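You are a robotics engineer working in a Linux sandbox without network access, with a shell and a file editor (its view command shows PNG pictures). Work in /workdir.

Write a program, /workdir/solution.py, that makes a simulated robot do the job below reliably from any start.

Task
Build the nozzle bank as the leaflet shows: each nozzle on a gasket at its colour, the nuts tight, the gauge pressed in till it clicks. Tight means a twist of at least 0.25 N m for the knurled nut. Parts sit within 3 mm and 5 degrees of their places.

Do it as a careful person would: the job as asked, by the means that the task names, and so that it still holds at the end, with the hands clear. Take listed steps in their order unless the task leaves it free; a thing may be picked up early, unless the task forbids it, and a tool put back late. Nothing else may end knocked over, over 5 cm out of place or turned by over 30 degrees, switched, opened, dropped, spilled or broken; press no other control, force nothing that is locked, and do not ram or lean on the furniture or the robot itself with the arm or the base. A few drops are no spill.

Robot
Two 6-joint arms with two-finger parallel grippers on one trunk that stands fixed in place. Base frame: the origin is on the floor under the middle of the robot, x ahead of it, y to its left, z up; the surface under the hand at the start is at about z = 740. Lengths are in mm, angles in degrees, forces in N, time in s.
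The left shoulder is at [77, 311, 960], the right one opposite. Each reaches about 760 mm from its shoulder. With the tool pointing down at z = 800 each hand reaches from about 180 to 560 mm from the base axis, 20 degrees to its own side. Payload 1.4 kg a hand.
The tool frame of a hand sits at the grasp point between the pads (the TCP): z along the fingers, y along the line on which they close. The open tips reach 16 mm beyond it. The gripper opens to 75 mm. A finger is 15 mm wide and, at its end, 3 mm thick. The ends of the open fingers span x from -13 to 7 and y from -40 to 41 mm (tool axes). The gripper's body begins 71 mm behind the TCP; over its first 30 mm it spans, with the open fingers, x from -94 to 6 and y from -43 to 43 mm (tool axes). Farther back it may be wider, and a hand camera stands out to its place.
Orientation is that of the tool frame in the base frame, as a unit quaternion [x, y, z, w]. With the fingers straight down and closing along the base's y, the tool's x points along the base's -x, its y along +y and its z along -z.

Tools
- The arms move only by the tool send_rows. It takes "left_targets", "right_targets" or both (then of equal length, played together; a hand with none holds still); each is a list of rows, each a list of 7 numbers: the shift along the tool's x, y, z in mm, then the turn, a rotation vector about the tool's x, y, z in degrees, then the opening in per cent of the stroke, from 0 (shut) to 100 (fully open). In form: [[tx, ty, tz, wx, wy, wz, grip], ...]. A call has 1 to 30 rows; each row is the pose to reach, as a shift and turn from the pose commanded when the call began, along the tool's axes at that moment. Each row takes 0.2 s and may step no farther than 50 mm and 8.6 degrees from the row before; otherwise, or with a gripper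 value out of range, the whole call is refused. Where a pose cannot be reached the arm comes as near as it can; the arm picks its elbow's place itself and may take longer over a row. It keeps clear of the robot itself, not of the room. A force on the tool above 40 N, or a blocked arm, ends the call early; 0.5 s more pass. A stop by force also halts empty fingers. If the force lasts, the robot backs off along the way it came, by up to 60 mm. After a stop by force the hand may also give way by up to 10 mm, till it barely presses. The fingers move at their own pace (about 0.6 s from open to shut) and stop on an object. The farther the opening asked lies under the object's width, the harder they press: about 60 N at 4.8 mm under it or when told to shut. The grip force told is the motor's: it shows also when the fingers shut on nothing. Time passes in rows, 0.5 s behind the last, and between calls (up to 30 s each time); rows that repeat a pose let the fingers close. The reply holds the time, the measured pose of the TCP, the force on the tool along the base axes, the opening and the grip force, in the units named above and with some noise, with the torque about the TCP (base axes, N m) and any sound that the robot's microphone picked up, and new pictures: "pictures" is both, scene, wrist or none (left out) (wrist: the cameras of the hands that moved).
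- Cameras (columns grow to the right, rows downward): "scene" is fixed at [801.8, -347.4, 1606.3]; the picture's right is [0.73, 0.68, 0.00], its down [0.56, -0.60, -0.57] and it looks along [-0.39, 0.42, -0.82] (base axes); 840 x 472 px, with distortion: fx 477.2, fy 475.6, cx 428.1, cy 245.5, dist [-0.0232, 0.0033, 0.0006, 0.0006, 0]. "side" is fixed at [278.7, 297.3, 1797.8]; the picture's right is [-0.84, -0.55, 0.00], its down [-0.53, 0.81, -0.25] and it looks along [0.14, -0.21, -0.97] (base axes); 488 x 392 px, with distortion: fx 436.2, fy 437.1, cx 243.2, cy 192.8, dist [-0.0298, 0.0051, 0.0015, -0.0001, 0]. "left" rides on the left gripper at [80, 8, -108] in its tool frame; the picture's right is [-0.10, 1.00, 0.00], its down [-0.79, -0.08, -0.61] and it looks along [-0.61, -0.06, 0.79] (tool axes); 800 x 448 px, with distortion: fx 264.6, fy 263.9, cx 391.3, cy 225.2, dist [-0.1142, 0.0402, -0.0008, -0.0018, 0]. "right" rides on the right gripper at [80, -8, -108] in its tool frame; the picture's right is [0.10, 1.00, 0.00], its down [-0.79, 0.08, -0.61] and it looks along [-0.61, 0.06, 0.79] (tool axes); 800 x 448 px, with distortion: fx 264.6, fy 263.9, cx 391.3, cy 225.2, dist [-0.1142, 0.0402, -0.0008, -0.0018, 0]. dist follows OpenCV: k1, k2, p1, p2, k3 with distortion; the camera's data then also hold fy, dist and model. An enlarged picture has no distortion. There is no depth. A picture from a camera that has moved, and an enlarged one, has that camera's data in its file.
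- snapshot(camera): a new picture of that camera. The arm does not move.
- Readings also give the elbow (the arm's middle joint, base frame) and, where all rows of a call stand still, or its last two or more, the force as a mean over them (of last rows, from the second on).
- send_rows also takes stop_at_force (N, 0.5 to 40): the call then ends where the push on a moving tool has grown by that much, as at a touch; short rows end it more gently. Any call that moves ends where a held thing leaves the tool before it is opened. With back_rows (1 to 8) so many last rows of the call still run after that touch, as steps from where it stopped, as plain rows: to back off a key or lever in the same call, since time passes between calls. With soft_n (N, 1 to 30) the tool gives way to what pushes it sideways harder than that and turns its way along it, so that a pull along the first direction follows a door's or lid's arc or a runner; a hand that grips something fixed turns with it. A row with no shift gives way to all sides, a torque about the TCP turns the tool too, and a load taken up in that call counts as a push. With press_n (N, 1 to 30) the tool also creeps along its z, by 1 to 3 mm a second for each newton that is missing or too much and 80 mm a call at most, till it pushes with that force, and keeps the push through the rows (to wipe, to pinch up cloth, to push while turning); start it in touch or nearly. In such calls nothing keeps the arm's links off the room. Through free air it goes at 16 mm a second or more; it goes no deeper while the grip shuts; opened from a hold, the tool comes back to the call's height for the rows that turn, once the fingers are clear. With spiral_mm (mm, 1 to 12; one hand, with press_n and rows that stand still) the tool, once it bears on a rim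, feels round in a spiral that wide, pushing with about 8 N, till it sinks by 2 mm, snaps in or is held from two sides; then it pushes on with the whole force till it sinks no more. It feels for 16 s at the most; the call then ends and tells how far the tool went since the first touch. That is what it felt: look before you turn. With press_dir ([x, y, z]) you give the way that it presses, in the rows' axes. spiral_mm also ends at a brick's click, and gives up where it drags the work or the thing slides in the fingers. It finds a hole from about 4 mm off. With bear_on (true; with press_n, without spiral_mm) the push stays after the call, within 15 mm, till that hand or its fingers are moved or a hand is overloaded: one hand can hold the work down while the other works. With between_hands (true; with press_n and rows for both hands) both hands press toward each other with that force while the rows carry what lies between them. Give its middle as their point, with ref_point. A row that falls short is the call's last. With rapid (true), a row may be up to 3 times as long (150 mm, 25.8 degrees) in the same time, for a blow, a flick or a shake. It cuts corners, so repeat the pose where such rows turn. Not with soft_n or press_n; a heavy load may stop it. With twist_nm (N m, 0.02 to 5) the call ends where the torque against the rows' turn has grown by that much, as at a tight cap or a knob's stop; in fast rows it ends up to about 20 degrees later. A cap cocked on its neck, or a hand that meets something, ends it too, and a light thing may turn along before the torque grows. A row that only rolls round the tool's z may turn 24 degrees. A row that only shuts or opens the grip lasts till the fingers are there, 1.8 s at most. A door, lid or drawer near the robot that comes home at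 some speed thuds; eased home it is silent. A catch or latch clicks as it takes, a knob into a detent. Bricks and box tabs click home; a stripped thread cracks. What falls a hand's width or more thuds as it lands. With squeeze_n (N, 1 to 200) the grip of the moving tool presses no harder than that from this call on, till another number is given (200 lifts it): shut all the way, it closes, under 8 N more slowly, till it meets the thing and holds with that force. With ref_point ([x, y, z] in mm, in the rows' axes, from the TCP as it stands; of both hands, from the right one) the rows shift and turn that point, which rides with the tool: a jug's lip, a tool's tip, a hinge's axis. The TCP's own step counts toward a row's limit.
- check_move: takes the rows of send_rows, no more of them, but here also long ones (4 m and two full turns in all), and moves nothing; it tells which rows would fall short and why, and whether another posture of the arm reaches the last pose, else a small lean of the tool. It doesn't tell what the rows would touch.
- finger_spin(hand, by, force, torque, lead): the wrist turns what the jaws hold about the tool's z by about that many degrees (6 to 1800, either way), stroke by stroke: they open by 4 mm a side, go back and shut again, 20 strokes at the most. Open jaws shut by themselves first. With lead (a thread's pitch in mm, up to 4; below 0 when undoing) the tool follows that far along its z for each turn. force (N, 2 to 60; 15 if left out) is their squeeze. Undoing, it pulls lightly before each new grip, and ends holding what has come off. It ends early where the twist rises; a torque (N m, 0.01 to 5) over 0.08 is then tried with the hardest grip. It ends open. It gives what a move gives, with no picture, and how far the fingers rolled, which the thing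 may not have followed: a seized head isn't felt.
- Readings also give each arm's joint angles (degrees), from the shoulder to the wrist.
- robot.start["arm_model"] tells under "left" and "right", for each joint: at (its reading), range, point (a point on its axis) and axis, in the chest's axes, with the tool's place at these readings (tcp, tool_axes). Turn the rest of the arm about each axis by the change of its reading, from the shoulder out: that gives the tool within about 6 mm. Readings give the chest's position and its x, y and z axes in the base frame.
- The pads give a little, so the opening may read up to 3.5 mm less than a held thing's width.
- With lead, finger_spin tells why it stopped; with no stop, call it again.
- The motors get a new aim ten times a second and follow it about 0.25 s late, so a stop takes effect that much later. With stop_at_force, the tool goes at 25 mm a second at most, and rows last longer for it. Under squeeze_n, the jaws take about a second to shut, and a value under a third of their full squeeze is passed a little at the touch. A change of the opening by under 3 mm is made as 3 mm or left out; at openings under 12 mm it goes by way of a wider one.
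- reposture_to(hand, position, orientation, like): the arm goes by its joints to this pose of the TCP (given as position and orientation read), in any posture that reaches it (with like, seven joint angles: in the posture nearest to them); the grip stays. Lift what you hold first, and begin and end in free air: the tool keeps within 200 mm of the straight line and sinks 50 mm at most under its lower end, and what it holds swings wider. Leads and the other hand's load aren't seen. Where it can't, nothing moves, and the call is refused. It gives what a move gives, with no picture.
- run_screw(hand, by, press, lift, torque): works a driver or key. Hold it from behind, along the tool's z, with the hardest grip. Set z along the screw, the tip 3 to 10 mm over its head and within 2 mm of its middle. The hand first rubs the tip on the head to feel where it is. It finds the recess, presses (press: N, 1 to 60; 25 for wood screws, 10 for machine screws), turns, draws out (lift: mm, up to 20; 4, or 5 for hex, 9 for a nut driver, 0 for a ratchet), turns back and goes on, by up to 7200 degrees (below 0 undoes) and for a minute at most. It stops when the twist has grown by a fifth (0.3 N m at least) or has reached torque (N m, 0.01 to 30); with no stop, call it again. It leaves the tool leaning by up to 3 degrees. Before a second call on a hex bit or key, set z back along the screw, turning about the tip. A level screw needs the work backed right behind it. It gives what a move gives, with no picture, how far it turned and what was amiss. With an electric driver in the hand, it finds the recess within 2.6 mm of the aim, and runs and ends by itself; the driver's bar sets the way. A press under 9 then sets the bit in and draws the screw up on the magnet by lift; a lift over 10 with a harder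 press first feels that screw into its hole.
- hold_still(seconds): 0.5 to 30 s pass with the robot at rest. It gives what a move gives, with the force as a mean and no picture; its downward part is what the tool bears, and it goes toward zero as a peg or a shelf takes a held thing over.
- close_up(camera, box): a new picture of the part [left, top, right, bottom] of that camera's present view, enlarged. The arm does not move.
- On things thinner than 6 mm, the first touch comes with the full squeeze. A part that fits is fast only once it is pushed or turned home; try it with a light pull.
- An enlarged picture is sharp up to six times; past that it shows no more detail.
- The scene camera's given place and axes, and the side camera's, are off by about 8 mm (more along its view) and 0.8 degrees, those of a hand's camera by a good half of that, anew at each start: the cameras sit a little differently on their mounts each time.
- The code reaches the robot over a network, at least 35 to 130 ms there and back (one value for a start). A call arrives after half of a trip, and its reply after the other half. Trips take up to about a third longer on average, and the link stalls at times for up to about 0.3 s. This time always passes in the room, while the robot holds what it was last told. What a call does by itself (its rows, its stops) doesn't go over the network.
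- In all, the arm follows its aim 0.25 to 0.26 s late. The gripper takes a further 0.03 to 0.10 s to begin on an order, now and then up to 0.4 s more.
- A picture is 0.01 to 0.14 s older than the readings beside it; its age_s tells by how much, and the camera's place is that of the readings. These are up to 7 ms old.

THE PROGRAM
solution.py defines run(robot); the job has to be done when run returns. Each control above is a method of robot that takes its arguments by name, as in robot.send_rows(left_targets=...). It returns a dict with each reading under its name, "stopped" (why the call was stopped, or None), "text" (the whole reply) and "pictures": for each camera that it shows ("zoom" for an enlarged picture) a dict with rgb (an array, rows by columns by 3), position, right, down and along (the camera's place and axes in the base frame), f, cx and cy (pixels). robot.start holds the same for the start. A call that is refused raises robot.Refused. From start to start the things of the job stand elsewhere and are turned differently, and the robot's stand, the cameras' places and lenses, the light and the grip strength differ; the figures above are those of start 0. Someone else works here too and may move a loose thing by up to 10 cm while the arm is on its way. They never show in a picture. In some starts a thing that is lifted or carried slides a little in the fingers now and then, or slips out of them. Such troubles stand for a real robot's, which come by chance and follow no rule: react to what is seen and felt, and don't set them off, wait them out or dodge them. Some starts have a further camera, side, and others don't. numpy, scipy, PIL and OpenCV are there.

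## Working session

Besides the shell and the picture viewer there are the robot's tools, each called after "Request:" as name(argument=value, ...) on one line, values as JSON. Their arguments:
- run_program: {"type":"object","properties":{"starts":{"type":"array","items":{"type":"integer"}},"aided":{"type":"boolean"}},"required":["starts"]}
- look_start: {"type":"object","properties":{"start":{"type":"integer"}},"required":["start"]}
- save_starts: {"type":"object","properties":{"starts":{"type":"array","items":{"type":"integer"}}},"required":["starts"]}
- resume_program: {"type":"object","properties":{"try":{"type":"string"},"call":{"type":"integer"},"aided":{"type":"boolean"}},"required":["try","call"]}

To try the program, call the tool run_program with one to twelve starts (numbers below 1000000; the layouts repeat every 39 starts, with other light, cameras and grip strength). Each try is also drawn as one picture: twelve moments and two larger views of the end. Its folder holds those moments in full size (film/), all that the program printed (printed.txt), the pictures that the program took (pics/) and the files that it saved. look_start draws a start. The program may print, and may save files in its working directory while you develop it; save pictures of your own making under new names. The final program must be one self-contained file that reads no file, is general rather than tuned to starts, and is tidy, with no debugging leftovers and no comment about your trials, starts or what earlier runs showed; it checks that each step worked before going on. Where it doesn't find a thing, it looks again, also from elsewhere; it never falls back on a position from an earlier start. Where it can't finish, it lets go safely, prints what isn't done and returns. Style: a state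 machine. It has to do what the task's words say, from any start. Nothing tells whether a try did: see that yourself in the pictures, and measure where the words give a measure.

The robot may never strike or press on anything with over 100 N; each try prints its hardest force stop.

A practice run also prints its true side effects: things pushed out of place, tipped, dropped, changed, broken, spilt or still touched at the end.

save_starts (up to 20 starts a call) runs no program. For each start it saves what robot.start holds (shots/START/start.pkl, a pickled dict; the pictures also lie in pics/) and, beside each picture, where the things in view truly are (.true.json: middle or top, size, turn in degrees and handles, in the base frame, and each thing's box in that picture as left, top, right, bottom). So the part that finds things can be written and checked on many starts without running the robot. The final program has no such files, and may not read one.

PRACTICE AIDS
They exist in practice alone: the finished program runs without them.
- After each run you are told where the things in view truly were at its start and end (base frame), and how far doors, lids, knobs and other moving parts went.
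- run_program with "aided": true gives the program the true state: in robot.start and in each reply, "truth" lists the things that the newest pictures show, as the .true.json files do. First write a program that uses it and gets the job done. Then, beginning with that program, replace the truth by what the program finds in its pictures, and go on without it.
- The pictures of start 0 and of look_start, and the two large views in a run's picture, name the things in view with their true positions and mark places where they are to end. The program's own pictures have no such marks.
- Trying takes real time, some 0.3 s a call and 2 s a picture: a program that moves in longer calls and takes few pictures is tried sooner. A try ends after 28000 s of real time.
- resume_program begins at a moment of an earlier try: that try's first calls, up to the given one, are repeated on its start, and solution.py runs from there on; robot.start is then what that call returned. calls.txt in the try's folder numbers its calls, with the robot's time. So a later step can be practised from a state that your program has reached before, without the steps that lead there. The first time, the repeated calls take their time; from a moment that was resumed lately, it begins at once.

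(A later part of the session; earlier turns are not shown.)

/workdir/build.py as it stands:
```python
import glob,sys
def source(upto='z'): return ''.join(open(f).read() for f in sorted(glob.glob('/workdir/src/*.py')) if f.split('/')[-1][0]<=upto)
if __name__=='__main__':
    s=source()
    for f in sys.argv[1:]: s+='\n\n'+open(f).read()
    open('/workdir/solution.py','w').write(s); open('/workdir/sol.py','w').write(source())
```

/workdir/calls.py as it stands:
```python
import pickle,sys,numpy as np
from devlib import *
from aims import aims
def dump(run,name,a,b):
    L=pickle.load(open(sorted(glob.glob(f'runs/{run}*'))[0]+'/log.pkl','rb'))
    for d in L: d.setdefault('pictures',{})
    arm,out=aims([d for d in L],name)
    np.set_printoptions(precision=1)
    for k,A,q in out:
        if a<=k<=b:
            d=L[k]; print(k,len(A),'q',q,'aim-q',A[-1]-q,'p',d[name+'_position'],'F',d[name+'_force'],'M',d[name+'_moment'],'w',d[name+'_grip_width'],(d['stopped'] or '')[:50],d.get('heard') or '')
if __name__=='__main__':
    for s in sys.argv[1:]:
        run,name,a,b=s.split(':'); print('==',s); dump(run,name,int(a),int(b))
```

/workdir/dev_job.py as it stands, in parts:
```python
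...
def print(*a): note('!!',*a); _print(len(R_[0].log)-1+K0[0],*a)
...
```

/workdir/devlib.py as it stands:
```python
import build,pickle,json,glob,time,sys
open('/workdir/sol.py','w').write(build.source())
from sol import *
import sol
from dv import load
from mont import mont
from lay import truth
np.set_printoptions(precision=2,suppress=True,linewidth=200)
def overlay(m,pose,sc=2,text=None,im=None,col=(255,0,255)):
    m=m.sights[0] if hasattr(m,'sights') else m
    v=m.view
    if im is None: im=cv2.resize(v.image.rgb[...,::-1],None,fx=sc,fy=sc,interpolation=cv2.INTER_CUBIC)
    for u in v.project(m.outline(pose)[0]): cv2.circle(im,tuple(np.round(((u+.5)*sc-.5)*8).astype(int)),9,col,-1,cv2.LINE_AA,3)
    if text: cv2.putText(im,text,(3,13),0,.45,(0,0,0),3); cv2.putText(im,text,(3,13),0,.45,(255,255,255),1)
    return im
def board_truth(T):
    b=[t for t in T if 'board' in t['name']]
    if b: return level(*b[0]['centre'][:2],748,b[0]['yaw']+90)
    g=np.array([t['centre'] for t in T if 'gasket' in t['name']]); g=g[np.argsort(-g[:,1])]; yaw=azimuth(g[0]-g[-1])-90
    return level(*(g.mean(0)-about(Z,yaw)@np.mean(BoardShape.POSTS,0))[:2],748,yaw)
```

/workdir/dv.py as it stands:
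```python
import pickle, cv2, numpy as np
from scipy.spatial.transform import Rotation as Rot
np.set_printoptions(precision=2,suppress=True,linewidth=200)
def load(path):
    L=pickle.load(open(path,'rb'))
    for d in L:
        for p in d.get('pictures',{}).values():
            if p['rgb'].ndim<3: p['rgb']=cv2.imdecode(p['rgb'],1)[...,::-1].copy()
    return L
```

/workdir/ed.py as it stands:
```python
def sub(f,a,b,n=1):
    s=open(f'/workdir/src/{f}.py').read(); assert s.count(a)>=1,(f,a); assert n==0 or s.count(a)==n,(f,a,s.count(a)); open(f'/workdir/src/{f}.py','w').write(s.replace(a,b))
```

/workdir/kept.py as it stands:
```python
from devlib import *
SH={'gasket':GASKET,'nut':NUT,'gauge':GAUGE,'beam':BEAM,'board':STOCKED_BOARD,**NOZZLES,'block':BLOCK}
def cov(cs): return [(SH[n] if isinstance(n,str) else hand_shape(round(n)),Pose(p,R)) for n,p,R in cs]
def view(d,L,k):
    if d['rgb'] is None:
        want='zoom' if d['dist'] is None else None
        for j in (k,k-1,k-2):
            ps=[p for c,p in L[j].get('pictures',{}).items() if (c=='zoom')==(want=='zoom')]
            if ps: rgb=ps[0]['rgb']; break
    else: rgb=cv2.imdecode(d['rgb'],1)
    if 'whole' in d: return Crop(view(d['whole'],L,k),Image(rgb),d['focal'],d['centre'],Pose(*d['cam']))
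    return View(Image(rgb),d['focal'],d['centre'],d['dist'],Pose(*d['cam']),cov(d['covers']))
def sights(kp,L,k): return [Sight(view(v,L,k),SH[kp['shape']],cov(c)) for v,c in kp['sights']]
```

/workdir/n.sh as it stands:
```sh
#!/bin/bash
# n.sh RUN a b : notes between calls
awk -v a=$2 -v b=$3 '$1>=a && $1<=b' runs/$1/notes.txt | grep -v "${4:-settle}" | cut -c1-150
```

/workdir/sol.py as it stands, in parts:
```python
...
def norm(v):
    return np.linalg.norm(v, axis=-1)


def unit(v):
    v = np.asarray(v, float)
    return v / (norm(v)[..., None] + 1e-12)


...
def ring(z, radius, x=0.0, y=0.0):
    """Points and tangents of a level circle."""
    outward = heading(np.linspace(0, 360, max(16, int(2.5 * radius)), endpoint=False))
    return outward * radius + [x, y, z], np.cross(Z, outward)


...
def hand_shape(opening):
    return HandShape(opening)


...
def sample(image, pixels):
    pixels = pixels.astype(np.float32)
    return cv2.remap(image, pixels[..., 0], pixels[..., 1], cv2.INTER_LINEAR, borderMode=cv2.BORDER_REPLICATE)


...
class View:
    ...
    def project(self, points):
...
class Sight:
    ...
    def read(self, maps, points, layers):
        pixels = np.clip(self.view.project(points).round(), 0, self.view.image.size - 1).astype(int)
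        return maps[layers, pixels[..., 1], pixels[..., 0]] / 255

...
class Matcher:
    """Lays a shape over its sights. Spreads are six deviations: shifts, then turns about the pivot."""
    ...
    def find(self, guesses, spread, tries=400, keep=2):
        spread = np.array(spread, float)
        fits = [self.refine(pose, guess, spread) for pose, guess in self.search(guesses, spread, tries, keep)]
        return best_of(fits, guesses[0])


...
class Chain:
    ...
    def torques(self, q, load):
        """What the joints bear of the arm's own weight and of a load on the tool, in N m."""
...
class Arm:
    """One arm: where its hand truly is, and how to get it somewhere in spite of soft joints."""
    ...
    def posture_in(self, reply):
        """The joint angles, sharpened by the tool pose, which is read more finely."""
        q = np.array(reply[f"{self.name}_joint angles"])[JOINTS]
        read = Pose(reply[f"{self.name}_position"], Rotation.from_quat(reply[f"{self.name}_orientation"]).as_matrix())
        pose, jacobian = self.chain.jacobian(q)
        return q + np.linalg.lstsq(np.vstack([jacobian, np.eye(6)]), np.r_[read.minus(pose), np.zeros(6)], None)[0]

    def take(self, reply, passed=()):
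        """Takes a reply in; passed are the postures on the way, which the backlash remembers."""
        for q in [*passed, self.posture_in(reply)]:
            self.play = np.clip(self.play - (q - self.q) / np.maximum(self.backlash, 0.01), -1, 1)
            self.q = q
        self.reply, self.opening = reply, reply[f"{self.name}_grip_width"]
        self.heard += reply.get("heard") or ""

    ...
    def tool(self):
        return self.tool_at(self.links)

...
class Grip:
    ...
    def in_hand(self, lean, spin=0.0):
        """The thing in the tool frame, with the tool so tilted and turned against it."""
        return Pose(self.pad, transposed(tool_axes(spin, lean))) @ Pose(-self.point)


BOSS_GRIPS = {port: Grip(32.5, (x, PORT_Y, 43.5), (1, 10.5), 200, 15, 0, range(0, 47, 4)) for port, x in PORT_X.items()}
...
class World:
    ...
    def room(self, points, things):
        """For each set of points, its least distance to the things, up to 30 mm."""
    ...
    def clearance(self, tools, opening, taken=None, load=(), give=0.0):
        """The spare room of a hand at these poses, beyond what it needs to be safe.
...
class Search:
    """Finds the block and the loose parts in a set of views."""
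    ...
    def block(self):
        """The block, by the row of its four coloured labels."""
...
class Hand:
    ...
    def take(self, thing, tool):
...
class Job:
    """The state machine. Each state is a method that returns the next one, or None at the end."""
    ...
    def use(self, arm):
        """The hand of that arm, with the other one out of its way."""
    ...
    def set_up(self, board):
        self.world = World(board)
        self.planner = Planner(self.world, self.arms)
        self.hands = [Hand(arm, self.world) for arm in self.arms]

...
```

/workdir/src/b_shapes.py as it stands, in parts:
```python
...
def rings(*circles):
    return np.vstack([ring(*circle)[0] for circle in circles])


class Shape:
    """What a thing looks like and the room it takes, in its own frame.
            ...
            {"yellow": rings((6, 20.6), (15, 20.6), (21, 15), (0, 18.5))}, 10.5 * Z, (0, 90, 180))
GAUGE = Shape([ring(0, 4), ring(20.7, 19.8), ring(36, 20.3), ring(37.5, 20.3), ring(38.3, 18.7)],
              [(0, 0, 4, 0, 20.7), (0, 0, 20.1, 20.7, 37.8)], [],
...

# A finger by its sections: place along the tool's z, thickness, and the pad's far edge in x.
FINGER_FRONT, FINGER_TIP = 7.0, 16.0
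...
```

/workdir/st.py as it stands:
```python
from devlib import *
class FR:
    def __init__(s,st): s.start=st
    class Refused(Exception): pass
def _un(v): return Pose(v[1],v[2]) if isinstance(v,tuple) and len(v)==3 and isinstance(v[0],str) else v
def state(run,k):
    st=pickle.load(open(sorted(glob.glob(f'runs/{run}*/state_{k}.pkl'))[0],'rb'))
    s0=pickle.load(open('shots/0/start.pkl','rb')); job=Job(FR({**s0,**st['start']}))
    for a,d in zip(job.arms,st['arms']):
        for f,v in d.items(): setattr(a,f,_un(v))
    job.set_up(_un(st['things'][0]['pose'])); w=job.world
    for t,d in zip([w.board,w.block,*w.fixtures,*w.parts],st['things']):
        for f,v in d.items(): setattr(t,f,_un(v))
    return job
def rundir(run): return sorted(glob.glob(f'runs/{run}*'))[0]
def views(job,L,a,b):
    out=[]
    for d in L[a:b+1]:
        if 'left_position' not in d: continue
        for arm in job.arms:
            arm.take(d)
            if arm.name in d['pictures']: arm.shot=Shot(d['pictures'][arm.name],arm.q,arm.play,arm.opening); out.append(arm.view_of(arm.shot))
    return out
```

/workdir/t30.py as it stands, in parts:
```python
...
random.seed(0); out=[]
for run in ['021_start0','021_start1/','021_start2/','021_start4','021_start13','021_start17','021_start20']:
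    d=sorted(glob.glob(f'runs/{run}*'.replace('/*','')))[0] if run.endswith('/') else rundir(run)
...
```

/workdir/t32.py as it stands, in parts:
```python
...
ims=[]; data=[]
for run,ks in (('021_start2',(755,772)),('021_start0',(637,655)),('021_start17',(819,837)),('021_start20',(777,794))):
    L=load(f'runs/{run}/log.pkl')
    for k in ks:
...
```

View /workdir/v/a.png

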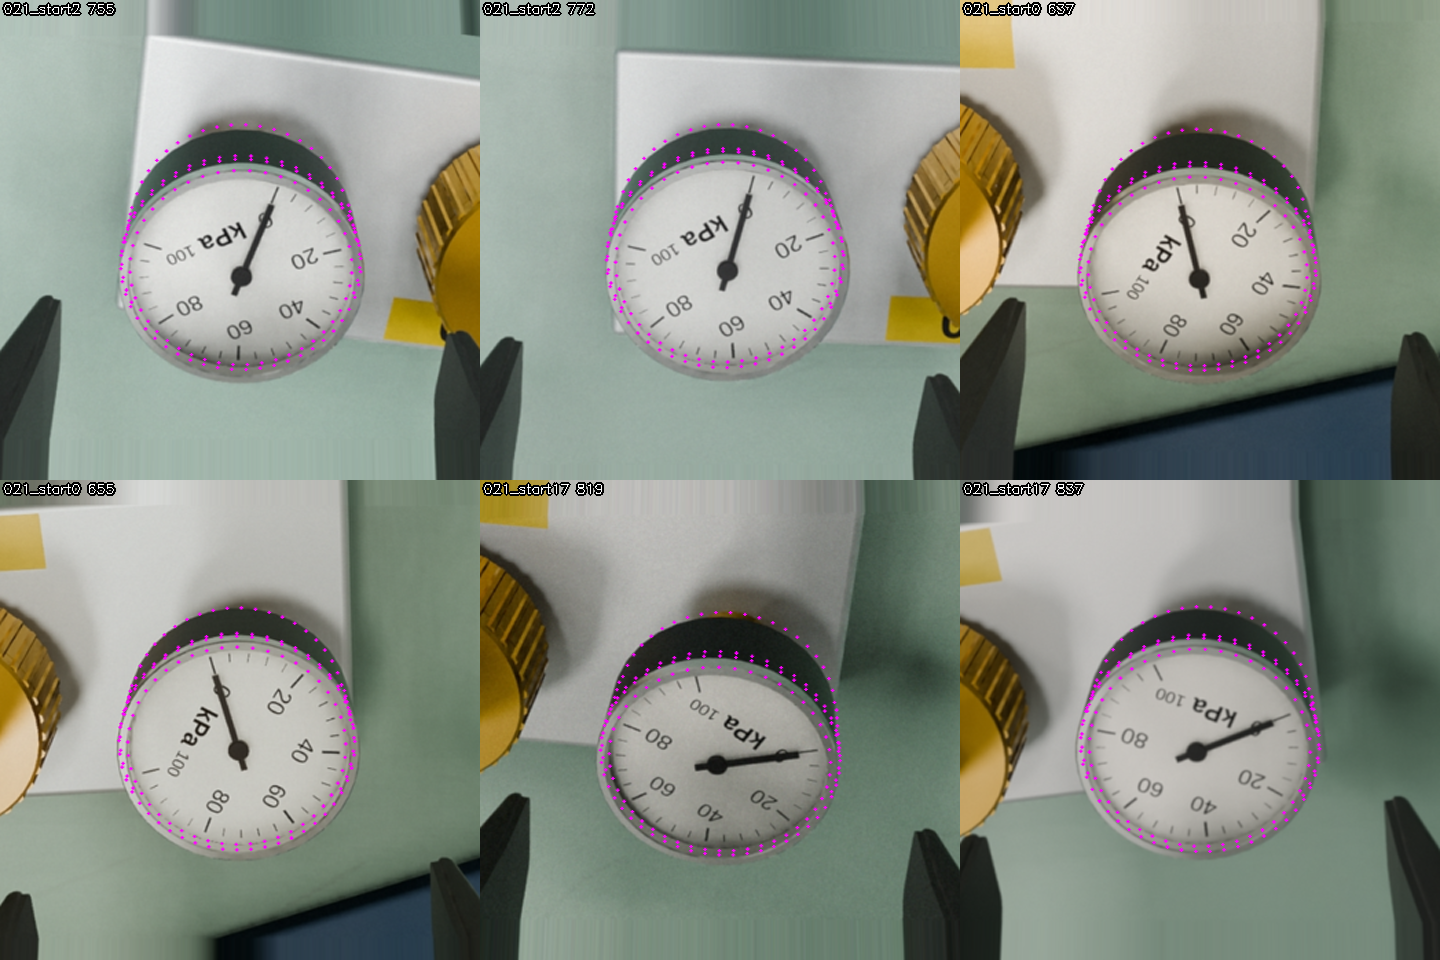

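```bash
cd /workdir && cat > t33.py <<'E'
from kept import *
data=pickle.load(open('v/gauge.pkl','rb'))
import matplotlib; matplotlib.use('Agg')
E
cat > t33.py <<'E'
from kept import *
data=pickle.load(open('v/gauge.pkl','rb'))
zs=np.arange(16,46,0.25); rs=np.arange(16,23,0.1); H=np.zeros((len(zs),len(rs)))
for v,pose in data:
    lab=v.image.lab; gx,gy=(cv2.Sobel(lab,-1,dx,1-dx)/8 for dx in (1,0))
    for i,z in enumerate(zs):
        for j,r in enumerate(rs):
            p,t=ring(z,r); P=pose(p); px=v.project(P); al=unit(v.project(P+0.01*t@pose.R.T)-px); n=al[:,::-1]*[1,-1]
            g=norm(sample(gx,px[None])[0]*n[:,:1]+sample(gy,px[None])[0]*n[:,1:])
            H[i,j]+=np.minimum(g/4,1).mean()/len(data)
pk=np.argwhere((H==cv2.dilate(H,np.ones((7,7))))&(H>0.25))
for i,j in sorted(pk,key=lambda a:-H[tuple(a)]): print(zs[i],rs[j].round(1),H[i,j].round(2))
cv2.imwrite('v/a.png',cv2.resize((H[::-1]/H.max()*255).astype(np.uint8),None,fx=6,fy=5,interpolation=cv2.INTER_NEAREST))
E
python3 t33.py
```

```text
39.0 20.3 0.68
36.75 19.6 0.64
41.25 20.8 0.63
42.0 18.8 0.63
24.0 20.3 0.6
39.25 17.8 0.55
30.0 17.0 0.43
34.0 20.9 0.41
16.0 17.9 0.4
28.0 16.9 0.4
33.25 22.8 0.38
36.0 22.5 0.35
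25.25 22.4 0.29
21.75 22.4 0.28
26.25 18.8 0.28
16.0 16.1 0.25
19.75 16.0 0.25
```

```bash
cd /workdir && cat > t34.py <<'E'
from kept import *
from st import *
import os
H=0; zs=np.arange(16,46,0.25); rs=np.arange(16,23,0.1)
for run in ('021_start0','021_start2','021_start4','021_start13','021_start17','021_start20','021_start1','021_start11'):
    k=min(int(f.split('_')[-1][:-4]) for f in glob.glob(f'runs/{run}/state_*.pkl'))
    st=pickle.load(open(f'runs/{run}/state_{k}.pkl','rb'))
    job=state(run+'/../'+run,k) if 0 else None
    import st as S_
    s0=pickle.load(open('shots/0/start.pkl','rb')); job=Job(FR({**s0,**st['start']}))
    for a,d in zip(job.arms,st['arms']):
        for f,v in d.items(): setattr(a,f,S_._un(v))
    job.set_up(S_._un(st['things'][0]['pose'])); w=job.world
    for t,d in zip([w.board,w.block,*w.fixtures,*w.parts],st['things']):
        for f,v in d.items(): setattr(t,f,S_._un(v))
    L=load(f'runs/{run}/log.pkl'); V=views(job,L,1,k); del L
    se=Search(w,V); out=[]
    for part in (w.gauge,w.nuts[0],w.nuts[1],w.nozzles[0],w.nozzles[1]):
        ss=se.sights(part.shape,part.pose,[part],6); f=Matcher(ss).find([part.pose],[2,2,4,.5,.5,0])
        out.append(f'{part.name[:5]} {len(ss)} {f.score:.2f} {(f.pose.p-part.pose.p)[2]:.1f}')
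    print(run,*out,sep=' | ',flush=True)
E
python3 t34.py
```

```text
021_start0 | gauge 6 0.54 0.2 | nut 6 0.75 -0.0 | nut 6 0.72 0.2 | yello 6 0.73 0.7 | blue  6 0.66 0.6
021_start2 | gauge 6 0.55 0.1 | nut 6 0.78 -0.4 | nut 6 0.71 0.5 | yello 6 0.71 1.0 | blue  6 0.63 0.4
021_start4 | gauge 6 0.55 3.6 | nut 6 0.73 0.0 | nut 6 0.69 0.1 | yello 6 0.69 0.6 | blue  6 0.71 -0.2
021_start13 | gauge 6 0.63 1.5 | nut 6 0.80 -1.1 | nut 6 0.71 -0.4 | yello 6 0.72 0.3 | blue  6 0.72 -0.1
021_start17 | gauge 6 0.52 3.8 | nut 6 0.70 -0.2 | nut 6 0.69 0.3 | yello 6 0.68 0.3 | blue  6 0.62 0.1
021_start20 | gauge 6 0.54 3.8 | nut 6 0.76 0.0 | nut 6 0.72 -0.0 | yello 6 0.71 0.7 | blue  6 0.61 -0.2
021_start1 | gauge 6 0.54 4.2 | nut 6 0.74 -0.1 | nut 6 0.69 0.4 | yello 6 0.67 0.5 | blue  6 0.69 -0.1
021_start11 | gauge 6 0.54 3.9 | nut 6 0.72 -1.3 | nut 6 0.72 -0.8 | yello 6 0.73 0.8 | blue  6 0.64 0.5
```

```bash
cd /workdir && python3 - <<'E'
from ed import sub
s=open('src/b_shapes.py').read(); a=s.index('GAUGE = Shape'); b=s.index('# A finger by')
s=s[:a]+'''GAUGE = Shape([ring(0, 4), ring(24, 20.2), ring(39, 20.3), ring(41.2, 20.7), ring(42, 18.8)],
              [(0, 0, 4, 0, 22.5), (0, 0, 20.3, 22.5, 41.5)], [],
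              {"pale": rings((41.7, 7)), "grey": rings((41.7, 15)), "dark": rings((31, 20.4), (22.4, 14)),
               "yellow": rings((8, 4.1))[::2]}, 27 * Z, (0, 53, 90, 180))

'''+s[b:]
open('src/b_shapes.py','w').write(s)
E
sed -i 's/for part in (w.gauge,w.nuts\[0\],w.nuts\[1\],w.nozzles\[0\],w.nozzles\[1\])/for part in (w.gauge,w.gaskets[0])/; s/^        out.append(f/        if part is w.gauge: ims+=[overlay(x,f.pose,300\/x.view.image.size[0]) for x in ss[:2]]\n        out.append(f/; s/^H=0;/ims=[]; H=0;/' t34.py; echo "mont(ims,4,'v/a.png')" >> t34.py; python3 t34.py
```

```text
021_start0 | gauge 6 0.55 -0.6 | gaske 6 0.76 0.9
021_start2 | gauge 6 0.57 -0.8 | gaske 6 0.74 0.5
021_start4 | gauge 6 0.58 0.1 | gaske 6 0.74 0.9
021_start13 | gauge 6 0.66 -0.8 | gaske 6 0.76 0.7
021_start17 | gauge 6 0.52 0.5 | gaske 6 0.74 0.2
021_start20 | gauge 6 0.58 0.2 | gaske 6 0.74 1.2
021_start1 | gauge 6 0.55 0.4 | gaske 6 0.72 0.5
021_start11 | gauge 6 0.50 0.3 | gaske 6 0.77 0.8
```

View /workdir/v/a.png

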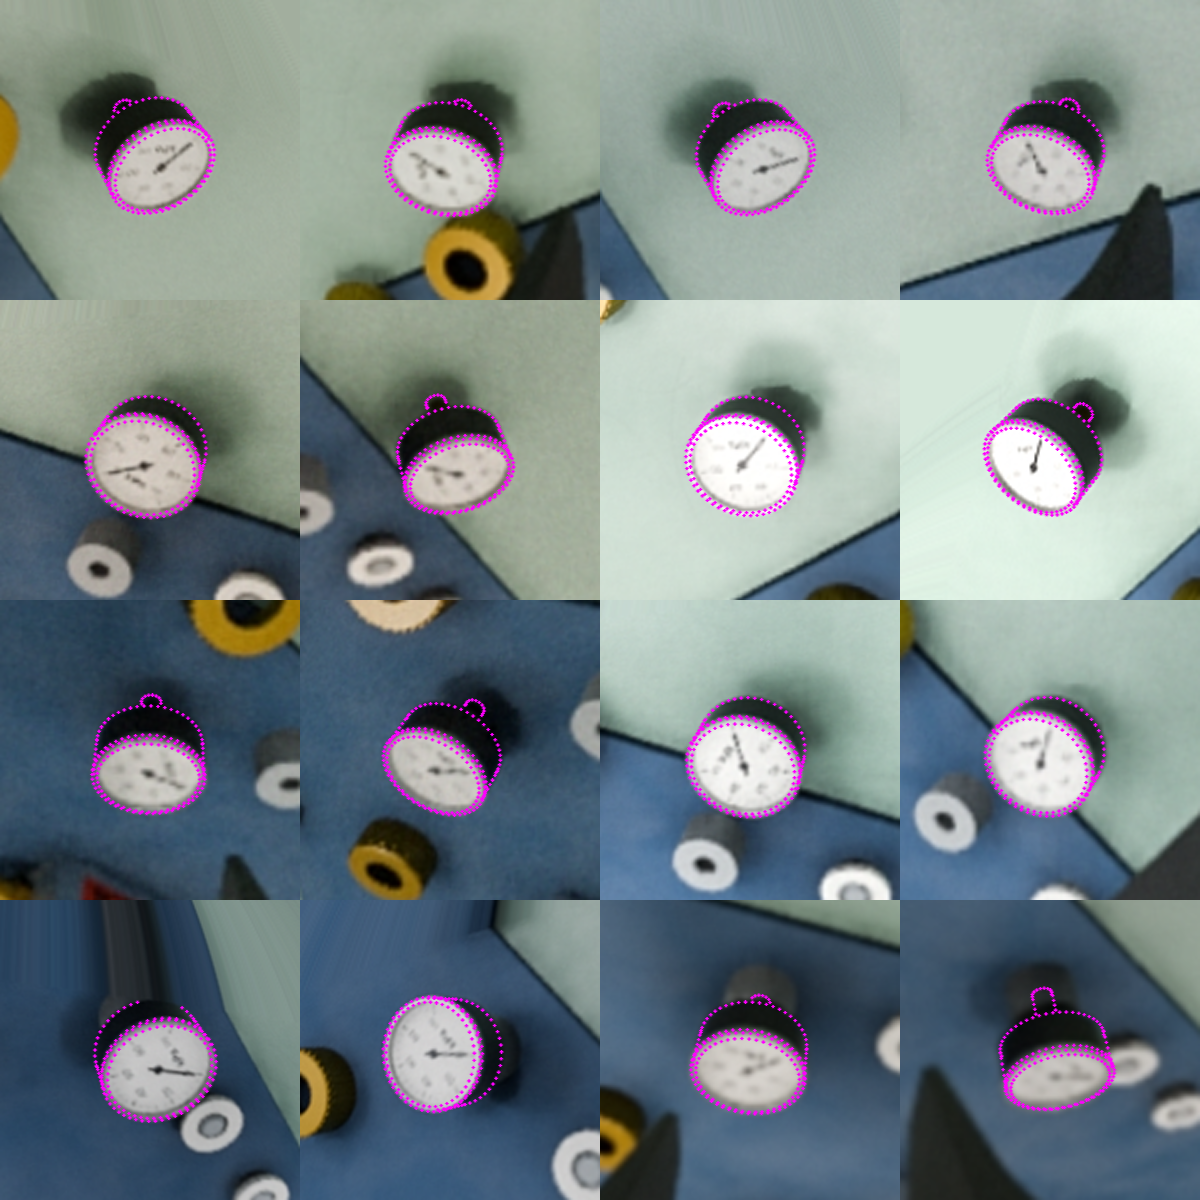

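```bash
cd /workdir && cat aims.py; cat > t35.py <<'E'
from devlib import *
from aims import aims
import os,re
np.set_printoptions(precision=1)
for d in sorted(glob.glob('runs/0[12]*/notes.txt')):
    N=open(d).read().split('\n'); ks=[]
    for i,l in enumerate(N):
        if 'FETCH_BLOCK' in l:
            for m in N[i+1:i+14]:
                if 'round' in m: arm,lean=m.split()[2],m.split()[4]
                if ' to ' in m: ks.append((int(m.split()[0]),arm,lean)); break
    if not ks or not os.path.exists(d[:-9]+'log.pkl'): continue
    L=pickle.load(open(d[:-9]+'log.pkl','rb'))
    if 'arm_model' not in L[0] or L[0].get('time_s',1)>0: continue
    for x in L: x.setdefault('pictures',{})
    for k,name,lean in ks:
        a=Arm(type('R',(),dict(start=L[0]))(),name); q0=a.posture_in(L[k]); T=a.chain.torques(q0,15.)
        r=L[k+1]; rows=np.array(r['kw'][name+'_targets']); r2=L[k+2]
        print(d[5:16],k,name,'lean',lean,'reach %.0f'%norm((np.array(L[k][name+'_position'])-a.base)[:2]),'T',T[1:4],'cmd',rows[-1][:6],'dz %.1f'%(r[name+'_position'][2]-L[k][name+'_position'][2]),'dq',(a.posture_in(r)-q0)[1:4],'F',r[name+'_force'],(r['stopped'] or '')[26:60],'| next dz %.0f'%(r2[name+'_position'][2]-L[k][name+'_position'][2]),r2[name+'_force'],(r2['stopped'] or '')[26:60])
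    del L
E
python3 t35.py
```

```text
from devlib import *
class FR:
    def __init__(s,st): s.start=st
def aims(L,name):
    """per call: (k, rows of aims, q measured)"""
    arm=Arm(FR(L[0]),name); ch=arm.chain; aim=arm.q.copy(); out=[]
    for k,d in enumerate(L[1:],1):
        if d['call']=='reposture_to' and d['kw']['hand']==name:
            aim=np.delete(d['kw']['like'],2); arm.take(d); out.append((k,aim[None],arm.q.copy())); continue
        rows=d['kw'].get(name+'_targets')
        if rows is None: continue
        rows=np.array(rows); P=ch.pose(aim)@Pose().moved(rows[:,:6]); A=[]
        for i in range(len(rows)):
            aim,_=ch.solve(P[i],aim,0); A.append(aim)
        arm.take(d); out.append((k,np.array(A),arm.q.copy()))
    return arm,out
if __name__=='__main__':
    L=load('runs/015_start0/log.pkl'); arm,out=aims(L,'left'); q0=None
    for k,A,q in out:
        if 39<=k<=53 or 92<=k<=131:
            print(k,len(A),'dq',(q-q0).round(2),'aim-q',(A[-1]-q).round(2), 'F',L[k]['left_force'])
        q0=q
020_start10 97 left lean 24 reach 518 T [19.5  9.9  1.6] cmd [-92.7  19.9 -94.8  -4.9 -14.7   3.1] dz 23.1 dq [-0.9 -3.7  4.1] F [-6.9, 2.7, -17.3]  | next dz 59 [5.5, -2.5, -18.2] 
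020_start3/ 57 right lean 36 reach 528 T [18.9 10.4  2.6] cmd [-137.8   -7.9  -83.6    2.   -19.6   -5.8] dz 1.7 dq [-0.4 -1.6  5.8] F [-1.8, -0.5, -4.3] and): the arm was blocked; the com | next dz 1 [-1.1, -0.6, -1.9] 
020_start3/ 69 right lean 24 reach 517 T [19.3 10.1  1.9] cmd [-101.3   -1.3  -94.9    0.2  -16.5   -1.7] dz 19.3 dq [-0.9 -3.2  4.7] F [1.0, 0.7, -19.2]  | next dz 60 [1.8, 0.7, -19.1] 
021_start0/ 62 left lean 28 reach 531 T [19.8 10.2  2. ] cmd [-106.1    9.9  -92.2   -3.   -16.3    2.8] dz 16.1 dq [-0.5 -3.2  4.6] F [-0.6, -0.5, -19.1]  | next dz 56 [1.1, -0.1, -19.5] 
021_start1/ 46 left lean 16 reach 505 T [19.4  9.6  1.1] cmd [-66.8 -17.2 -93.9   4.5 -11.6  -0.7] dz 21.9 dq [-0.9 -3.4  3.9] F [-8.2, 4.1, -18.2]  | next dz 60 [1.2, -0.5, -18.4] 
021_start11 81 left lean 28 reach 534 T [19.5 10.4  2.3] cmd [-122.7  -14.7  -93.6    2.4  -19.3   -1. ] dz 2.0 dq [ 0.  -1.4  3.9] F [-2.7, 0.6, -3.1] nd): the arm was blocked; the comm | next dz 2 [4.4, 0.5, -1.5] 
021_start11 94 left lean 28 reach 528 T [19.3 10.4  2.3] cmd [-122.4  -14.4  -91.7    2.7  -18.7   -1.3] dz 145.5 dq [-9.4 -8.  -2.4] F [-0.5, -0.4, 0.1] nd): the held thing left the tool; | next dz 146 [0.5, -0.7, -0.5] 
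021_start13 46 left lean 8 reach 473 T [18.8  8.9  0.4] cmd [-35.6 -16.4 -91.1   5.2  -7.9  -0.6] dz 17.8 dq [-0.7 -2.8  3.6] F [8.4, -2.9, -18.1]  | next dz 55 [2.3, -1.2, -18.4] 
021_start17 176 left lean 28 reach 528 T [19.9 10.   1.5] cmd [-85.3  30.5 -95.3  -7.9 -12.    4.6] dz 18.2 dq [-0.5 -3.6  4.7] F [6.7, 0.2, -19.1]  | next dz 47 [1.6, 0.0, -18.0] 
021_start2/ 68 right lean 16 reach 491 T [19.   9.3  1. ] cmd [-62.8  23.  -97.8  -6.8 -10.4   2.4] dz 23.0 dq [-0.8 -4.   5.5] F [5.6, 2.3, -19.1]  | next dz 48 [1.0, -0.4, -19.3] 
021_start20 173 left lean 28 reach 528 T [19.8 10.   1.7] cmd [-91.1  34.5 -91.1  -7.7 -12.8   5.2] dz 17.5 dq [-0.4 -3.4  4.1] F [11.3, -2.5, -20.2]  | next dz 50 [0.1, -0.2, -18.7] 
021_start4/ 75 left lean 28 reach 522 T [19.6 10.   1.7] cmd [-99.   -4.2 -99.6   1.7 -16.1  -2.5] dz 23.5 dq [-1.5 -2.9  4.9] F [0.6, -0.8, -18.8]  | next dz 63 [-0.9, 0.0, -19.6] 
```

```bash
cd /workdir && cat > t36.py <<'E'
from st import *
job=state('021_start11',88); w=job.world; L=load(rundir('021_start11')+'/log.pkl'); arm=job.arms[0]
arm.take(L[97]); print(arm.tool.p,arm.tool.tilt, w.board.pose.p, w.block.pose.p)
hand=job.hands[0]
t=arm.tool; print('clear',w.clearance(t,46),[ (f.name,w.room(t(hand_shape(46).body),[f]),w.room(t(hand_shape(46).fingers),[f])) for f in w.fixtures])
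pose=arm.tool@BOSS_GRIPS['blue'].in_hand(28,0)
print(pose.p)
E
python3 t36.py
```

```text
[627.28 177.61 941.14] 132.56629803526243 [612.17 104.15 748.  ] [566.75 180.03 749.31]
clear 23.0 [('beam', np.float64(30.0), np.float64(30.0)), ('leaflet', np.float64(30.0), np.float64(30.0))]
[659.42 168.57 896.42]
```

```bash
cd /workdir && cat runs/021_*/notes.txt | grep " round " | sed 's/ nozzle/_nozzle/; s/[][]/ /g' | python3 -c "
import sys,numpy as np,collections
D=collections.defaultdict(list)
for l in sys.stdin:
    w=l.split(); D[w[3].split('_')[-1]].append([float(x) for x in w[4:8]])
np.set_printoptions(precision=1,suppress=True)
for k,v in D.items():
    v=np.array(v); print(k,len(v),'mean',v[:,1:].mean(0),'sd',v[:,1:].std(0),'max',abs(v[:,1:]).max(0))
"; for r in runs/021_*; do awk '/settle/{n++} / round /{ if(n>1) print FILENAME,$0,n; n=0} /insert/{n=0}' $r/notes.txt; done | cut -c6-100
```

```text
021_start0/notes.txt 325   round right nut 18 [-0.4 -0.7  1.8] 2
021_start1/notes.txt 315 !! Setback: the fingers do not get round the nut 3
021_start11/notes.txt 52   round left yellow nozzle 0 [ 0.6 -1.3  2.9] 2
021_start13/notes.txt 190   round left red nozzle 32 [-0.  -0.   3.8] 2
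021_start17/notes.txt 112   round left block 24 [-2.8  0.9  2.5] 2
021_start17/notes.txt 127   round left block 24 [-1.4  0.4  2.3] 3
021_start17/notes.txt 299   round right gasket 6 [ 0.6 -0.1  0.5] 2
021_start17/notes.txt 524   round right nut 19 [-3.8  3.5 -0.8] 3
021_start20/notes.txt 123   round left yellow nozzle 0 [ 0.3 -0.4  5.4] 3
021_start20/notes.txt 208   round left gasket 0 [-1.3 -0.8 -1.3] 2
021_start20/notes.txt 233   round left gasket 6 [-0.4  3.2  1.1] 2
021_start20/notes.txt 260   round right gasket 0 [-0.5  0.2  1.8] 2
021_start4/notes.txt 275   round left red nozzle 33 [0.6 1.6 3.7] 2
021_start4/notes.txt 458   round right nut 24 [-1.7 -1.7  1.6] 2
021_start4/notes.txt 768   round left gauge 24 [-3.4  3.5  2.4] 2Traceback (most recent call last):
  File "<string>", line 5, in <module>
    w=l.split(); D[w[3].split('_')[-1]].append([float(x) for x in w[4:8]])
                                                ~~~~~^^^
ValueError: could not convert string to float: 'fingers'
```

```bash
cd /workdir && cat runs/021_*/notes.txt | grep "   round " | sed 's/ nozzle/_nozzle/; s/[][]/ /g' | python3 -c "
import sys,numpy as np,collections
D=collections.defaultdict(list)
for l in sys.stdin:
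    w=l.split(); D[w[3].split('_')[-1]].append([float(x) for x in w[4:8]])
np.set_printoptions(precision=1,suppress=True)
for k,v in D.items():
    v=np.array(v); print(k,len(v),'mean',v[:,1:].mean(0),'sd',v[:,1:].std(0),'max',abs(v[:,1:]).max(0))
"; python3 calls.py 021_start1:right:303:315 021_start1:left:303:315 021_start17:right:512:524 021_start20:left:110:123 | cut -c1-170; ./n.sh 021_start1 300 316 zz
```

```text
block 26 mean [-0.5  0.9  1.6] sd [1.4 0.9 0.9] max [2.8 3.3 3.2]
gasket 32 mean [-0.8  0.1 -0. ] sd [0.8 0.9 1.3] max [2.6 3.2 3.3]
nozzle 40 mean [-0.1  0.1  1.1] sd [0.8 0.8 1.5] max [2.3 2.6 5.4]
nut 63 mean [-0.5 -0.3  0.2] sd [0.9 1.  1.1] max [3.8 3.5 3.4]
gauge 8 mean [-0.8  0.3  0.6] sd [1.3 1.4 1.2] max [3.4 3.5 2.4]
== 021_start1:right:303:315
303 6 q [ -2.4  66.4  46.7  68.   92.4 -84.3] aim-q [ 0.3  0.3  0.3 -0.4  0.1  0.1] p [559.5, -371.3, 786.6] F [2.4, 0.2, 1.4] M [0.0, 0.06, -0.03] w 53.4  
304 5 q [ -2.3  66.7  48.6  65.7  92.4 -84.3] aim-q [ 0.3  1.2 -0.  -0.7  0.1  0.2] p [559.0, -370.5, 776.1] F [-2.8, -0.9, 1.8] M [0.03, 0.08, -0.01] w 53.4  
305 6 q [ -2.6  66.5  47.9  67.4  92.2 -84.5] aim-q [ 0.5  0.3 -0.9  0.2  0.3  0.3] p [555.5, -372.4, 780.6] F [4.6, -0.5, -0.4] M [0.0, 0.08, 0.04] w 53.4  
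306 6 q [ -2.4  66.4  45.5  68.8  92.5 -84.4] aim-q [ 0.3  0.5 -0.  -0.1  0.   0.1] p [561.9, -372.2, 791.9] F [5.9, -0.9, 0.2] M [0.0, 0.11, -0.09] w 53.4  
307 5 q [ -2.1  66.3  46.8  67.9  92.2 -84.1] aim-q [ 0.1  0.5 -0.4  0.2  0.3 -0. ] p [559.7, -368.2, 786.7] F [4.7, -0.6, 0.5] M [0.06, 0.08, 0.02] w 53.4  
308 5 q [ -2.2  66.4  45.8  68.6  92.2 -84.2] aim-q [ 0.2  0.4  0.6 -0.5  0.2  0. ] p [561.6, -369.5, 790.7] F [1.3, -0.3, 1.9] M [0.04, 0.04, 0.04] w 53.4  
309 5 q [ -2.3  66.3  46.1  68.6  92.4 -84.4] aim-q [ 0.3  0.4  0.7 -0.7  0.1  0.3] p [560.6, -371.0, 790.4] F [1.1, -0.7, 0.7] M [0.0, 0.07, 0.02] w 53.4  
310 5 q [ -2.4  66.5  46.5  68.1  92.4 -84.3] aim-q [ 0.4  0.2  0.6 -0.4  0.2  0.1] p [559.9, -371.7, 786.9] F [2.0, 0.3, 1.1] M [-0.02, 0.05, -0.04] w 53.4  
311 5 q [ -2.3  67.3  47.2  66.2  92.4 -84.3] aim-q [ 0.4  0.5  1.4 -1.1  0.1  0.2] p [561.6, -370.9, 776.5] F [-0.5, -0.1, 2.3] M [0.0, 0.04, -0.02] w 53.4  
312 6 q [ -2.2  66.9  46.5  68.2  92.3 -84.2] aim-q [ 0.2 -0.2  0.5 -0.6  0.3  0.1] p [557.8, -369.5, 783.0] F [6.7, -0.4, 0.3] M [0.05, 0.08, 0.0] w 53.4  
313 6 q [ -2.1  66.3  45.9  68.7  92.6 -84.2] aim-q [ 0.1  0.2  0.5 -0.6 -0.  -0. ] p [560.3, -370.0, 790.5] F [1.4, -0.3, 0.8] M [0.01, 0.09, -0.03] w 53.4  
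314 5 q [ -2.5  66.3  46.8  68.   92.3 -84.5] aim-q [ 0.3  0.3  0.1 -0.3  0.2  0.3] p [559.2, -371.9, 787.2] F [2.3, -1.0, 0.1] M [0.03, 0.06, 0.02] w 53.4  
315 5 q [ -2.2  66.8  47.9  65.9  92.3 -84.4] aim-q [ 0.2  0.8  0.5 -0.7  0.4  0.5] p [561.1, -369.6, 777.4] F [-1.7, -0.6, 1.7] M [0.05, 0.07, 0.01] w 53.4  
== 021_start1:left:303:315
== 021_start17:right:512:524
512 16 q [-7.8 66.9 40.4 56.5 80.4 37.9] aim-q [-0.  -0.   1.9 -1.5 -0.2 -0.1] p [608.6, -320.5, 813.7] F [-3.9, 0.2, 0.5] M [-0.03, 0.03, 0.03] w 53.7  
513 1 q [-7.8 66.9 40.4 56.5 80.4 37.9] aim-q [-0.  -0.   1.9 -1.5 -0.2 -0.1] p [608.6, -320.5, 813.7] F [-4.8, 0.2, 1.0] M [-0.03, 0.03, 0.0] w 53.7  
514 6 q [-6.9 69.8 39.5 52.6 81.8 38.4] aim-q [ 0.2  1.   0.1 -0.9  0.1  0.5] p [620.9, -316.6, 792.9] F [-7.3, 0.5, 0.7] M [0.04, 0.04, 0.08] w 53.7  
515 5 q [-7.3 69.6 41.1 52.  81.3 38.3] aim-q [ 0.4  1.1  0.2 -1.3  0.5  0.4] p [616.5, -319.1, 787.2] F [-8.0, 0.6, 1.1] M [0.05, 0.05, 0.05] w 53.7  
516 5 q [-7.4 69.3 41.9 50.8 81.6 38.2] aim-q [ 0.5  1.6 -0.7 -0.2  0.2  0.5] p [618.6, -320.6, 786.5] F [-0.8, -0.4, 2.1] M [-0.02, 0.03, 0.06] w 53.7  
517 5 q [-7.2 70.  41.6 51.  81.6 38.3] aim-q [ 0.4  1.  -0.2 -0.5  0.3  0.5] p [617.0, -318.9, 781.6] F [-1.8, 0.1, 0.8] M [0.02, 0.05, 0.07] w 53.7  
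518 5 q [-7.  72.6 40.  51.  81.7 38.3] aim-q [ 0.3  1.8 -2.2  1.   0.4  0.4] p [616.0, -316.8, 764.7] F [-8.8, 0.6, 1.1] M [0.05, -0.03, 0.05] w 53.7  
519 7 q [-7.1 70.1 41.3 51.3 81.7 38.4] aim-q [ 0.3  0.9  0.1 -0.8  0.2  0.3] p [617.2, -318.1, 782.0] F [-8.3, 0.3, 1.7] M [0.05, 0.0, 0.06] w 53.7  
520 5 q [-7.2 69.8 41.1 51.7 81.6 38.1] aim-q [ 0.3  1.1  0.2 -0.8  0.3  0.5] p [617.1, -319.2, 785.7] F [-8.7, 0.0, 2.3] M [0.06, 0.06, 0.08] w 53.7  
521 6 q [-7.1 72.5 39.8 51.6 81.7 38.3] aim-q [ 0.3  1.9 -2.1  0.8  0.3  0.4] p [615.2, -317.7, 766.8] F [-4.4, -0.6, 1.7] M [0.03, 0.03, 0.03] w 53.7  
522 6 q [-7.3 70.1 40.8 51.6 81.8 38.4] aim-q [ 0.4  0.7  0.5 -0.7  0.1  0.3] p [618.0, -320.5, 783.8] F [3.9, -2.4, 1.5] M [0.06, 0.13, 0.08] w 53.7  
523 5 q [-7.1 69.8 41.4 51.6 81.8 38.2] aim-q [ 0.3  0.8  0.2 -0.7  0.1  0.5] p [615.9, -318.3, 783.2] F [-15.8, 2.6, 0.7] M [-0.08, -0.07, -0.01] w 53.7  
524 5 q [-7.  73.3 38.3 52.2 81.7 38.3] aim-q [ 0.2  0.9 -0.2  0.2 -0.   0.5] p [617.1, -317.5, 766.5] F [-3.9, 0.4, 0.5] M [-0.05, -0.01, 0.07] w 53.7  
== 021_start20:left:110:123
110 5 q [ 11.1  62.3  49.7  68.3  90.7 -93.1] aim-q [ 0.3  0.6  0.7 -0.7  0.1  0.3] p [563.9, 247.8, 806.5] F [0.9, 0.0, 1.5] M [0.0, 0.06, -0.02] w 33.1  
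111 5 q [ 11.1  62.   51.2  67.5  90.5 -93.2] aim-q [ 0.3  0.9 -0.6 -0.   0.3  0.4] p [560.8, 247.8, 802.8] F [2.7, 0.5, 1.6] M [-0.04, 0.1, -0.04] w 33.1  
112 5 q [ 11.3  62.   50.2  68.5  90.5 -93. ] aim-q [ 0.2  0.9  0.  -0.8  0.3  0.1] p [561.0, 246.5, 806.7] F [-3.7, 0.4, 0.8] M [-0.07, 0.06, -0.02] w 33.1  
113 5 q [ 11.2  62.8  49.   68.6  90.6 -93.1] aim-q [ 0.3  0.3  1.1 -0.9  0.2  0.2] p [564.4, 247.0, 805.5] F [-3.8, 2.5, 0.8] M [-0.02, 0.04, -0.05] w 33.1  
114 5 q [ 11.1  62.6  50.7  67.7  90.6 -93. ] aim-q [ 0.3  0.3 -0.2 -0.1  0.2  0.2] p [560.9, 248.7, 800.1] F [8.4, -0.5, 0.2] M [-0.05, 0.15, -0.03] w 33.1  
115 6 q [ 11.   62.5  50.3  68.2  90.5 -93.2] aim-q [ 0.4  0.3 -0.2 -0.3  0.3  0.4] p [561.0, 248.5, 802.1] F [3.8, 0.7, 1.2] M [-0.05, 0.08, 0.02] w 33.1  
116 6 q [ 11.4  63.5  51.5  65.5  90.5 -93. ] aim-q [ 0.3  0.7  0.7 -1.   0.5  0.2] p [563.2, 245.3, 788.8] F [-1.4, 0.4, 2.1] M [-0.02, 0.1, -0.02] w 33.1  
117 6 q [ 11.1  62.7  49.6  68.5  90.4 -93. ] aim-q [ 0.3  0.1  0.2 -0.5  0.4  0.2] p [562.1, 247.2, 803.3] F [2.4, 0.4, 0.4] M [-0.04, 0.03, 0.0] w 33.1  
118 6 q [ 11.2  63.4  51.3  65.6  90.4 -93. ] aim-q [ 0.3  0.8  0.9 -1.2  0.5  0.2] p [564.1, 246.4, 790.4] F [0.8, 0.0, 3.2] M [-0.01, 0.07, -0.02] w 33.1  
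119 6 q [ 11.2  62.9  49.7  68.6  90.7 -93. ] aim-q [ 0.3 -0.   0.2 -0.5 -0.   0.2] p [561.3, 248.0, 801.9] F [2.2, 0.0, 0.5] M [-0.03, 0.07, -0.04] w 33.1  
120 6 q [ 11.3  62.5  49.2  68.8  90.6 -92.9] aim-q [ 0.2  0.3  0.3 -0.5  0.2  0.1] p [563.4, 246.2, 807.6] F [2.0, 1.0, 0.1] M [0.01, 0.04, -0.05] w 33.1  
121 5 q [ 11.3  62.4  49.   69.   90.8 -92.7] aim-q [ 0.1  0.2  0.9 -0.9 -0.  -0.2] p [563.8, 246.7, 809.0] F [2.6, -0.3, 0.6] M [0.03, 0.04, 0.05] w 33.1  
122 5 q [ 11.2  62.3  50.   68.3  90.5 -93.2] aim-q [ 0.2  0.3  0.3 -0.6  0.2  0.3] p [562.3, 247.1, 805.5] F [1.0, -0.8, 0.9] M [-0.04, 0.02, -0.03] w 33.1  
123 7 q [ 11.2  62.9  52.4  65.   90.6 -93.2] aim-q [ 0.2  1.   0.2 -0.9  0.3  0.2] p [562.7, 247.1, 789.9] F [-1.5, 0.3, 1.8] M [-0.01, 0.07, 0.0] w 33.1  
303   settle [-0.1  0.8  0.7  0.   0.   0. ]
310   settle [-0.5  1.2  0.3  0.   0.1  0.1]
314   settle [ 0.2  1.   0.1 -0.1  0.   0. ]
315 !! Setback: the fingers do not get round the nut
315 RECOVER nut
```

```bash
cd /workdir && ./n.sh 021_start13 395 470 | head -50; cat t26.py; ls runs/021_start13/state_* | tr '\n' ' ' | sed 's/runs.021_start13.//g'
```

```text
397   stroke 24 [210.0, 0.1] [-2.   1.2 -3.7]
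400   shut 40.0 22.9
406   stroke 24 [210.0, 0.11] [-1.   1.  -3.5]
409   shut 40.4 22.9
415   stroke 24 [210.0, 0.06] [-0.6  0.6 -1.3]
418   shut 40.8 22.3
421   stroke 24 [67.5, 0.49] [-1.5  1.6 -3. ]
423   shut 40.4 33.0
425 !! Setback: the left arm was stopped: out of reach
425 RECOVER nut
427 TIGHTEN nut
429   fit block 0.63 0.24 [-0.5 -0.2 -0.1  0.  -0.3  0.1]
432   round left nut 10 [-0.5  0.3 -1.4]
433   shut 40.4 22.5
435   stroke 24 [20.0, 0.33] [-0.4  0.8 -2.1]
437   shut 40.2 33.3
439   stroke 35 [20.0, 0.38] [-1.1  1.5 -1.2]
441   shut 40.2 33.4
443   stroke 35 [20.0, 0.38] [-1.1 -0.  -1.2]
445   shut 40.2 33.0
447   stroke 35 [20.0, 0.3] [-1.5  1.2 -2.6]
449   shut 40.2 32.8
451   stroke 35 [20.0, 0.29] [-0.6  0.5 -0.9]
453   shut 40.2 32.9
455 !! Setback: the left arm was stopped: stopped in row 9 (left hand): the held thing left the tool; the commanded pose is now the measured one
455 RECOVER nut
458 TIGHTEN nut
460   fit block 0.64 0.23 [ 0.6  0.3  0.   0.  -0.3 -0. ]
464   round left nut 10 [-0.4 -0.5  0.3]
465   shut 40.2 22.4
468   stroke 24 [67.5, 0.33] [ 0.2  2.  -3.5]
470   shut 40.2 33.4
import pickle,sys,numpy as np,glob
def run(r,name,a,b):
    L=pickle.load(open(sorted(glob.glob(f'runs/{r}*'))[0]+'/log.pkl','rb')); last=None; lq=None
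    for k in range(a,b+1):
        d=L[k]
        if not d.get('truth') or name+'_position' not in d: continue
        p=np.array(d[name+'_position']); n=min((t for t in d['truth'] if 'nut' in t['name']),key=lambda t:np.linalg.norm(np.array(t['centre'])[:2]-p[:2]))
        blk=[t for t in d['truth'] if 'block' in t['name']]
        q=d[name+'_joint angles']; q=q[-1]+0*q[0]
        dy=0 if last is None else (n['yaw']-last+180)%360-180
        if d[name+'_grip_width']<45 or abs(dy)>0.5: print(k,'roll',q,'d',None if lq is None else round(q-lq,1),'nut d',round(dy,1),n['centre'],'M',d[name+'_moment'][2],'w',d[name+'_grip_width'],'f',d[name+'_finger_force'],blk and blk[0]['yaw'],d.get('heard') or '')
        last=n['yaw']; lq=q
for s in sys.argv[1:]:
    r,name,a,b=s.split(':'); print('==',s); run(r,name,int(a),int(b))
state_106.pkl state_126.pkl state_148.pkl state_164.pkl state_182.pkl state_199.pkl state_220.pkl state_246.pkl state_268.pkl state_289.pkl state_307.pkl state_368.pkl state_38.pkl state_427.pkl state_458.pkl state_55.pkl state_555.pkl state_73.pkl state_90.pkl 
```

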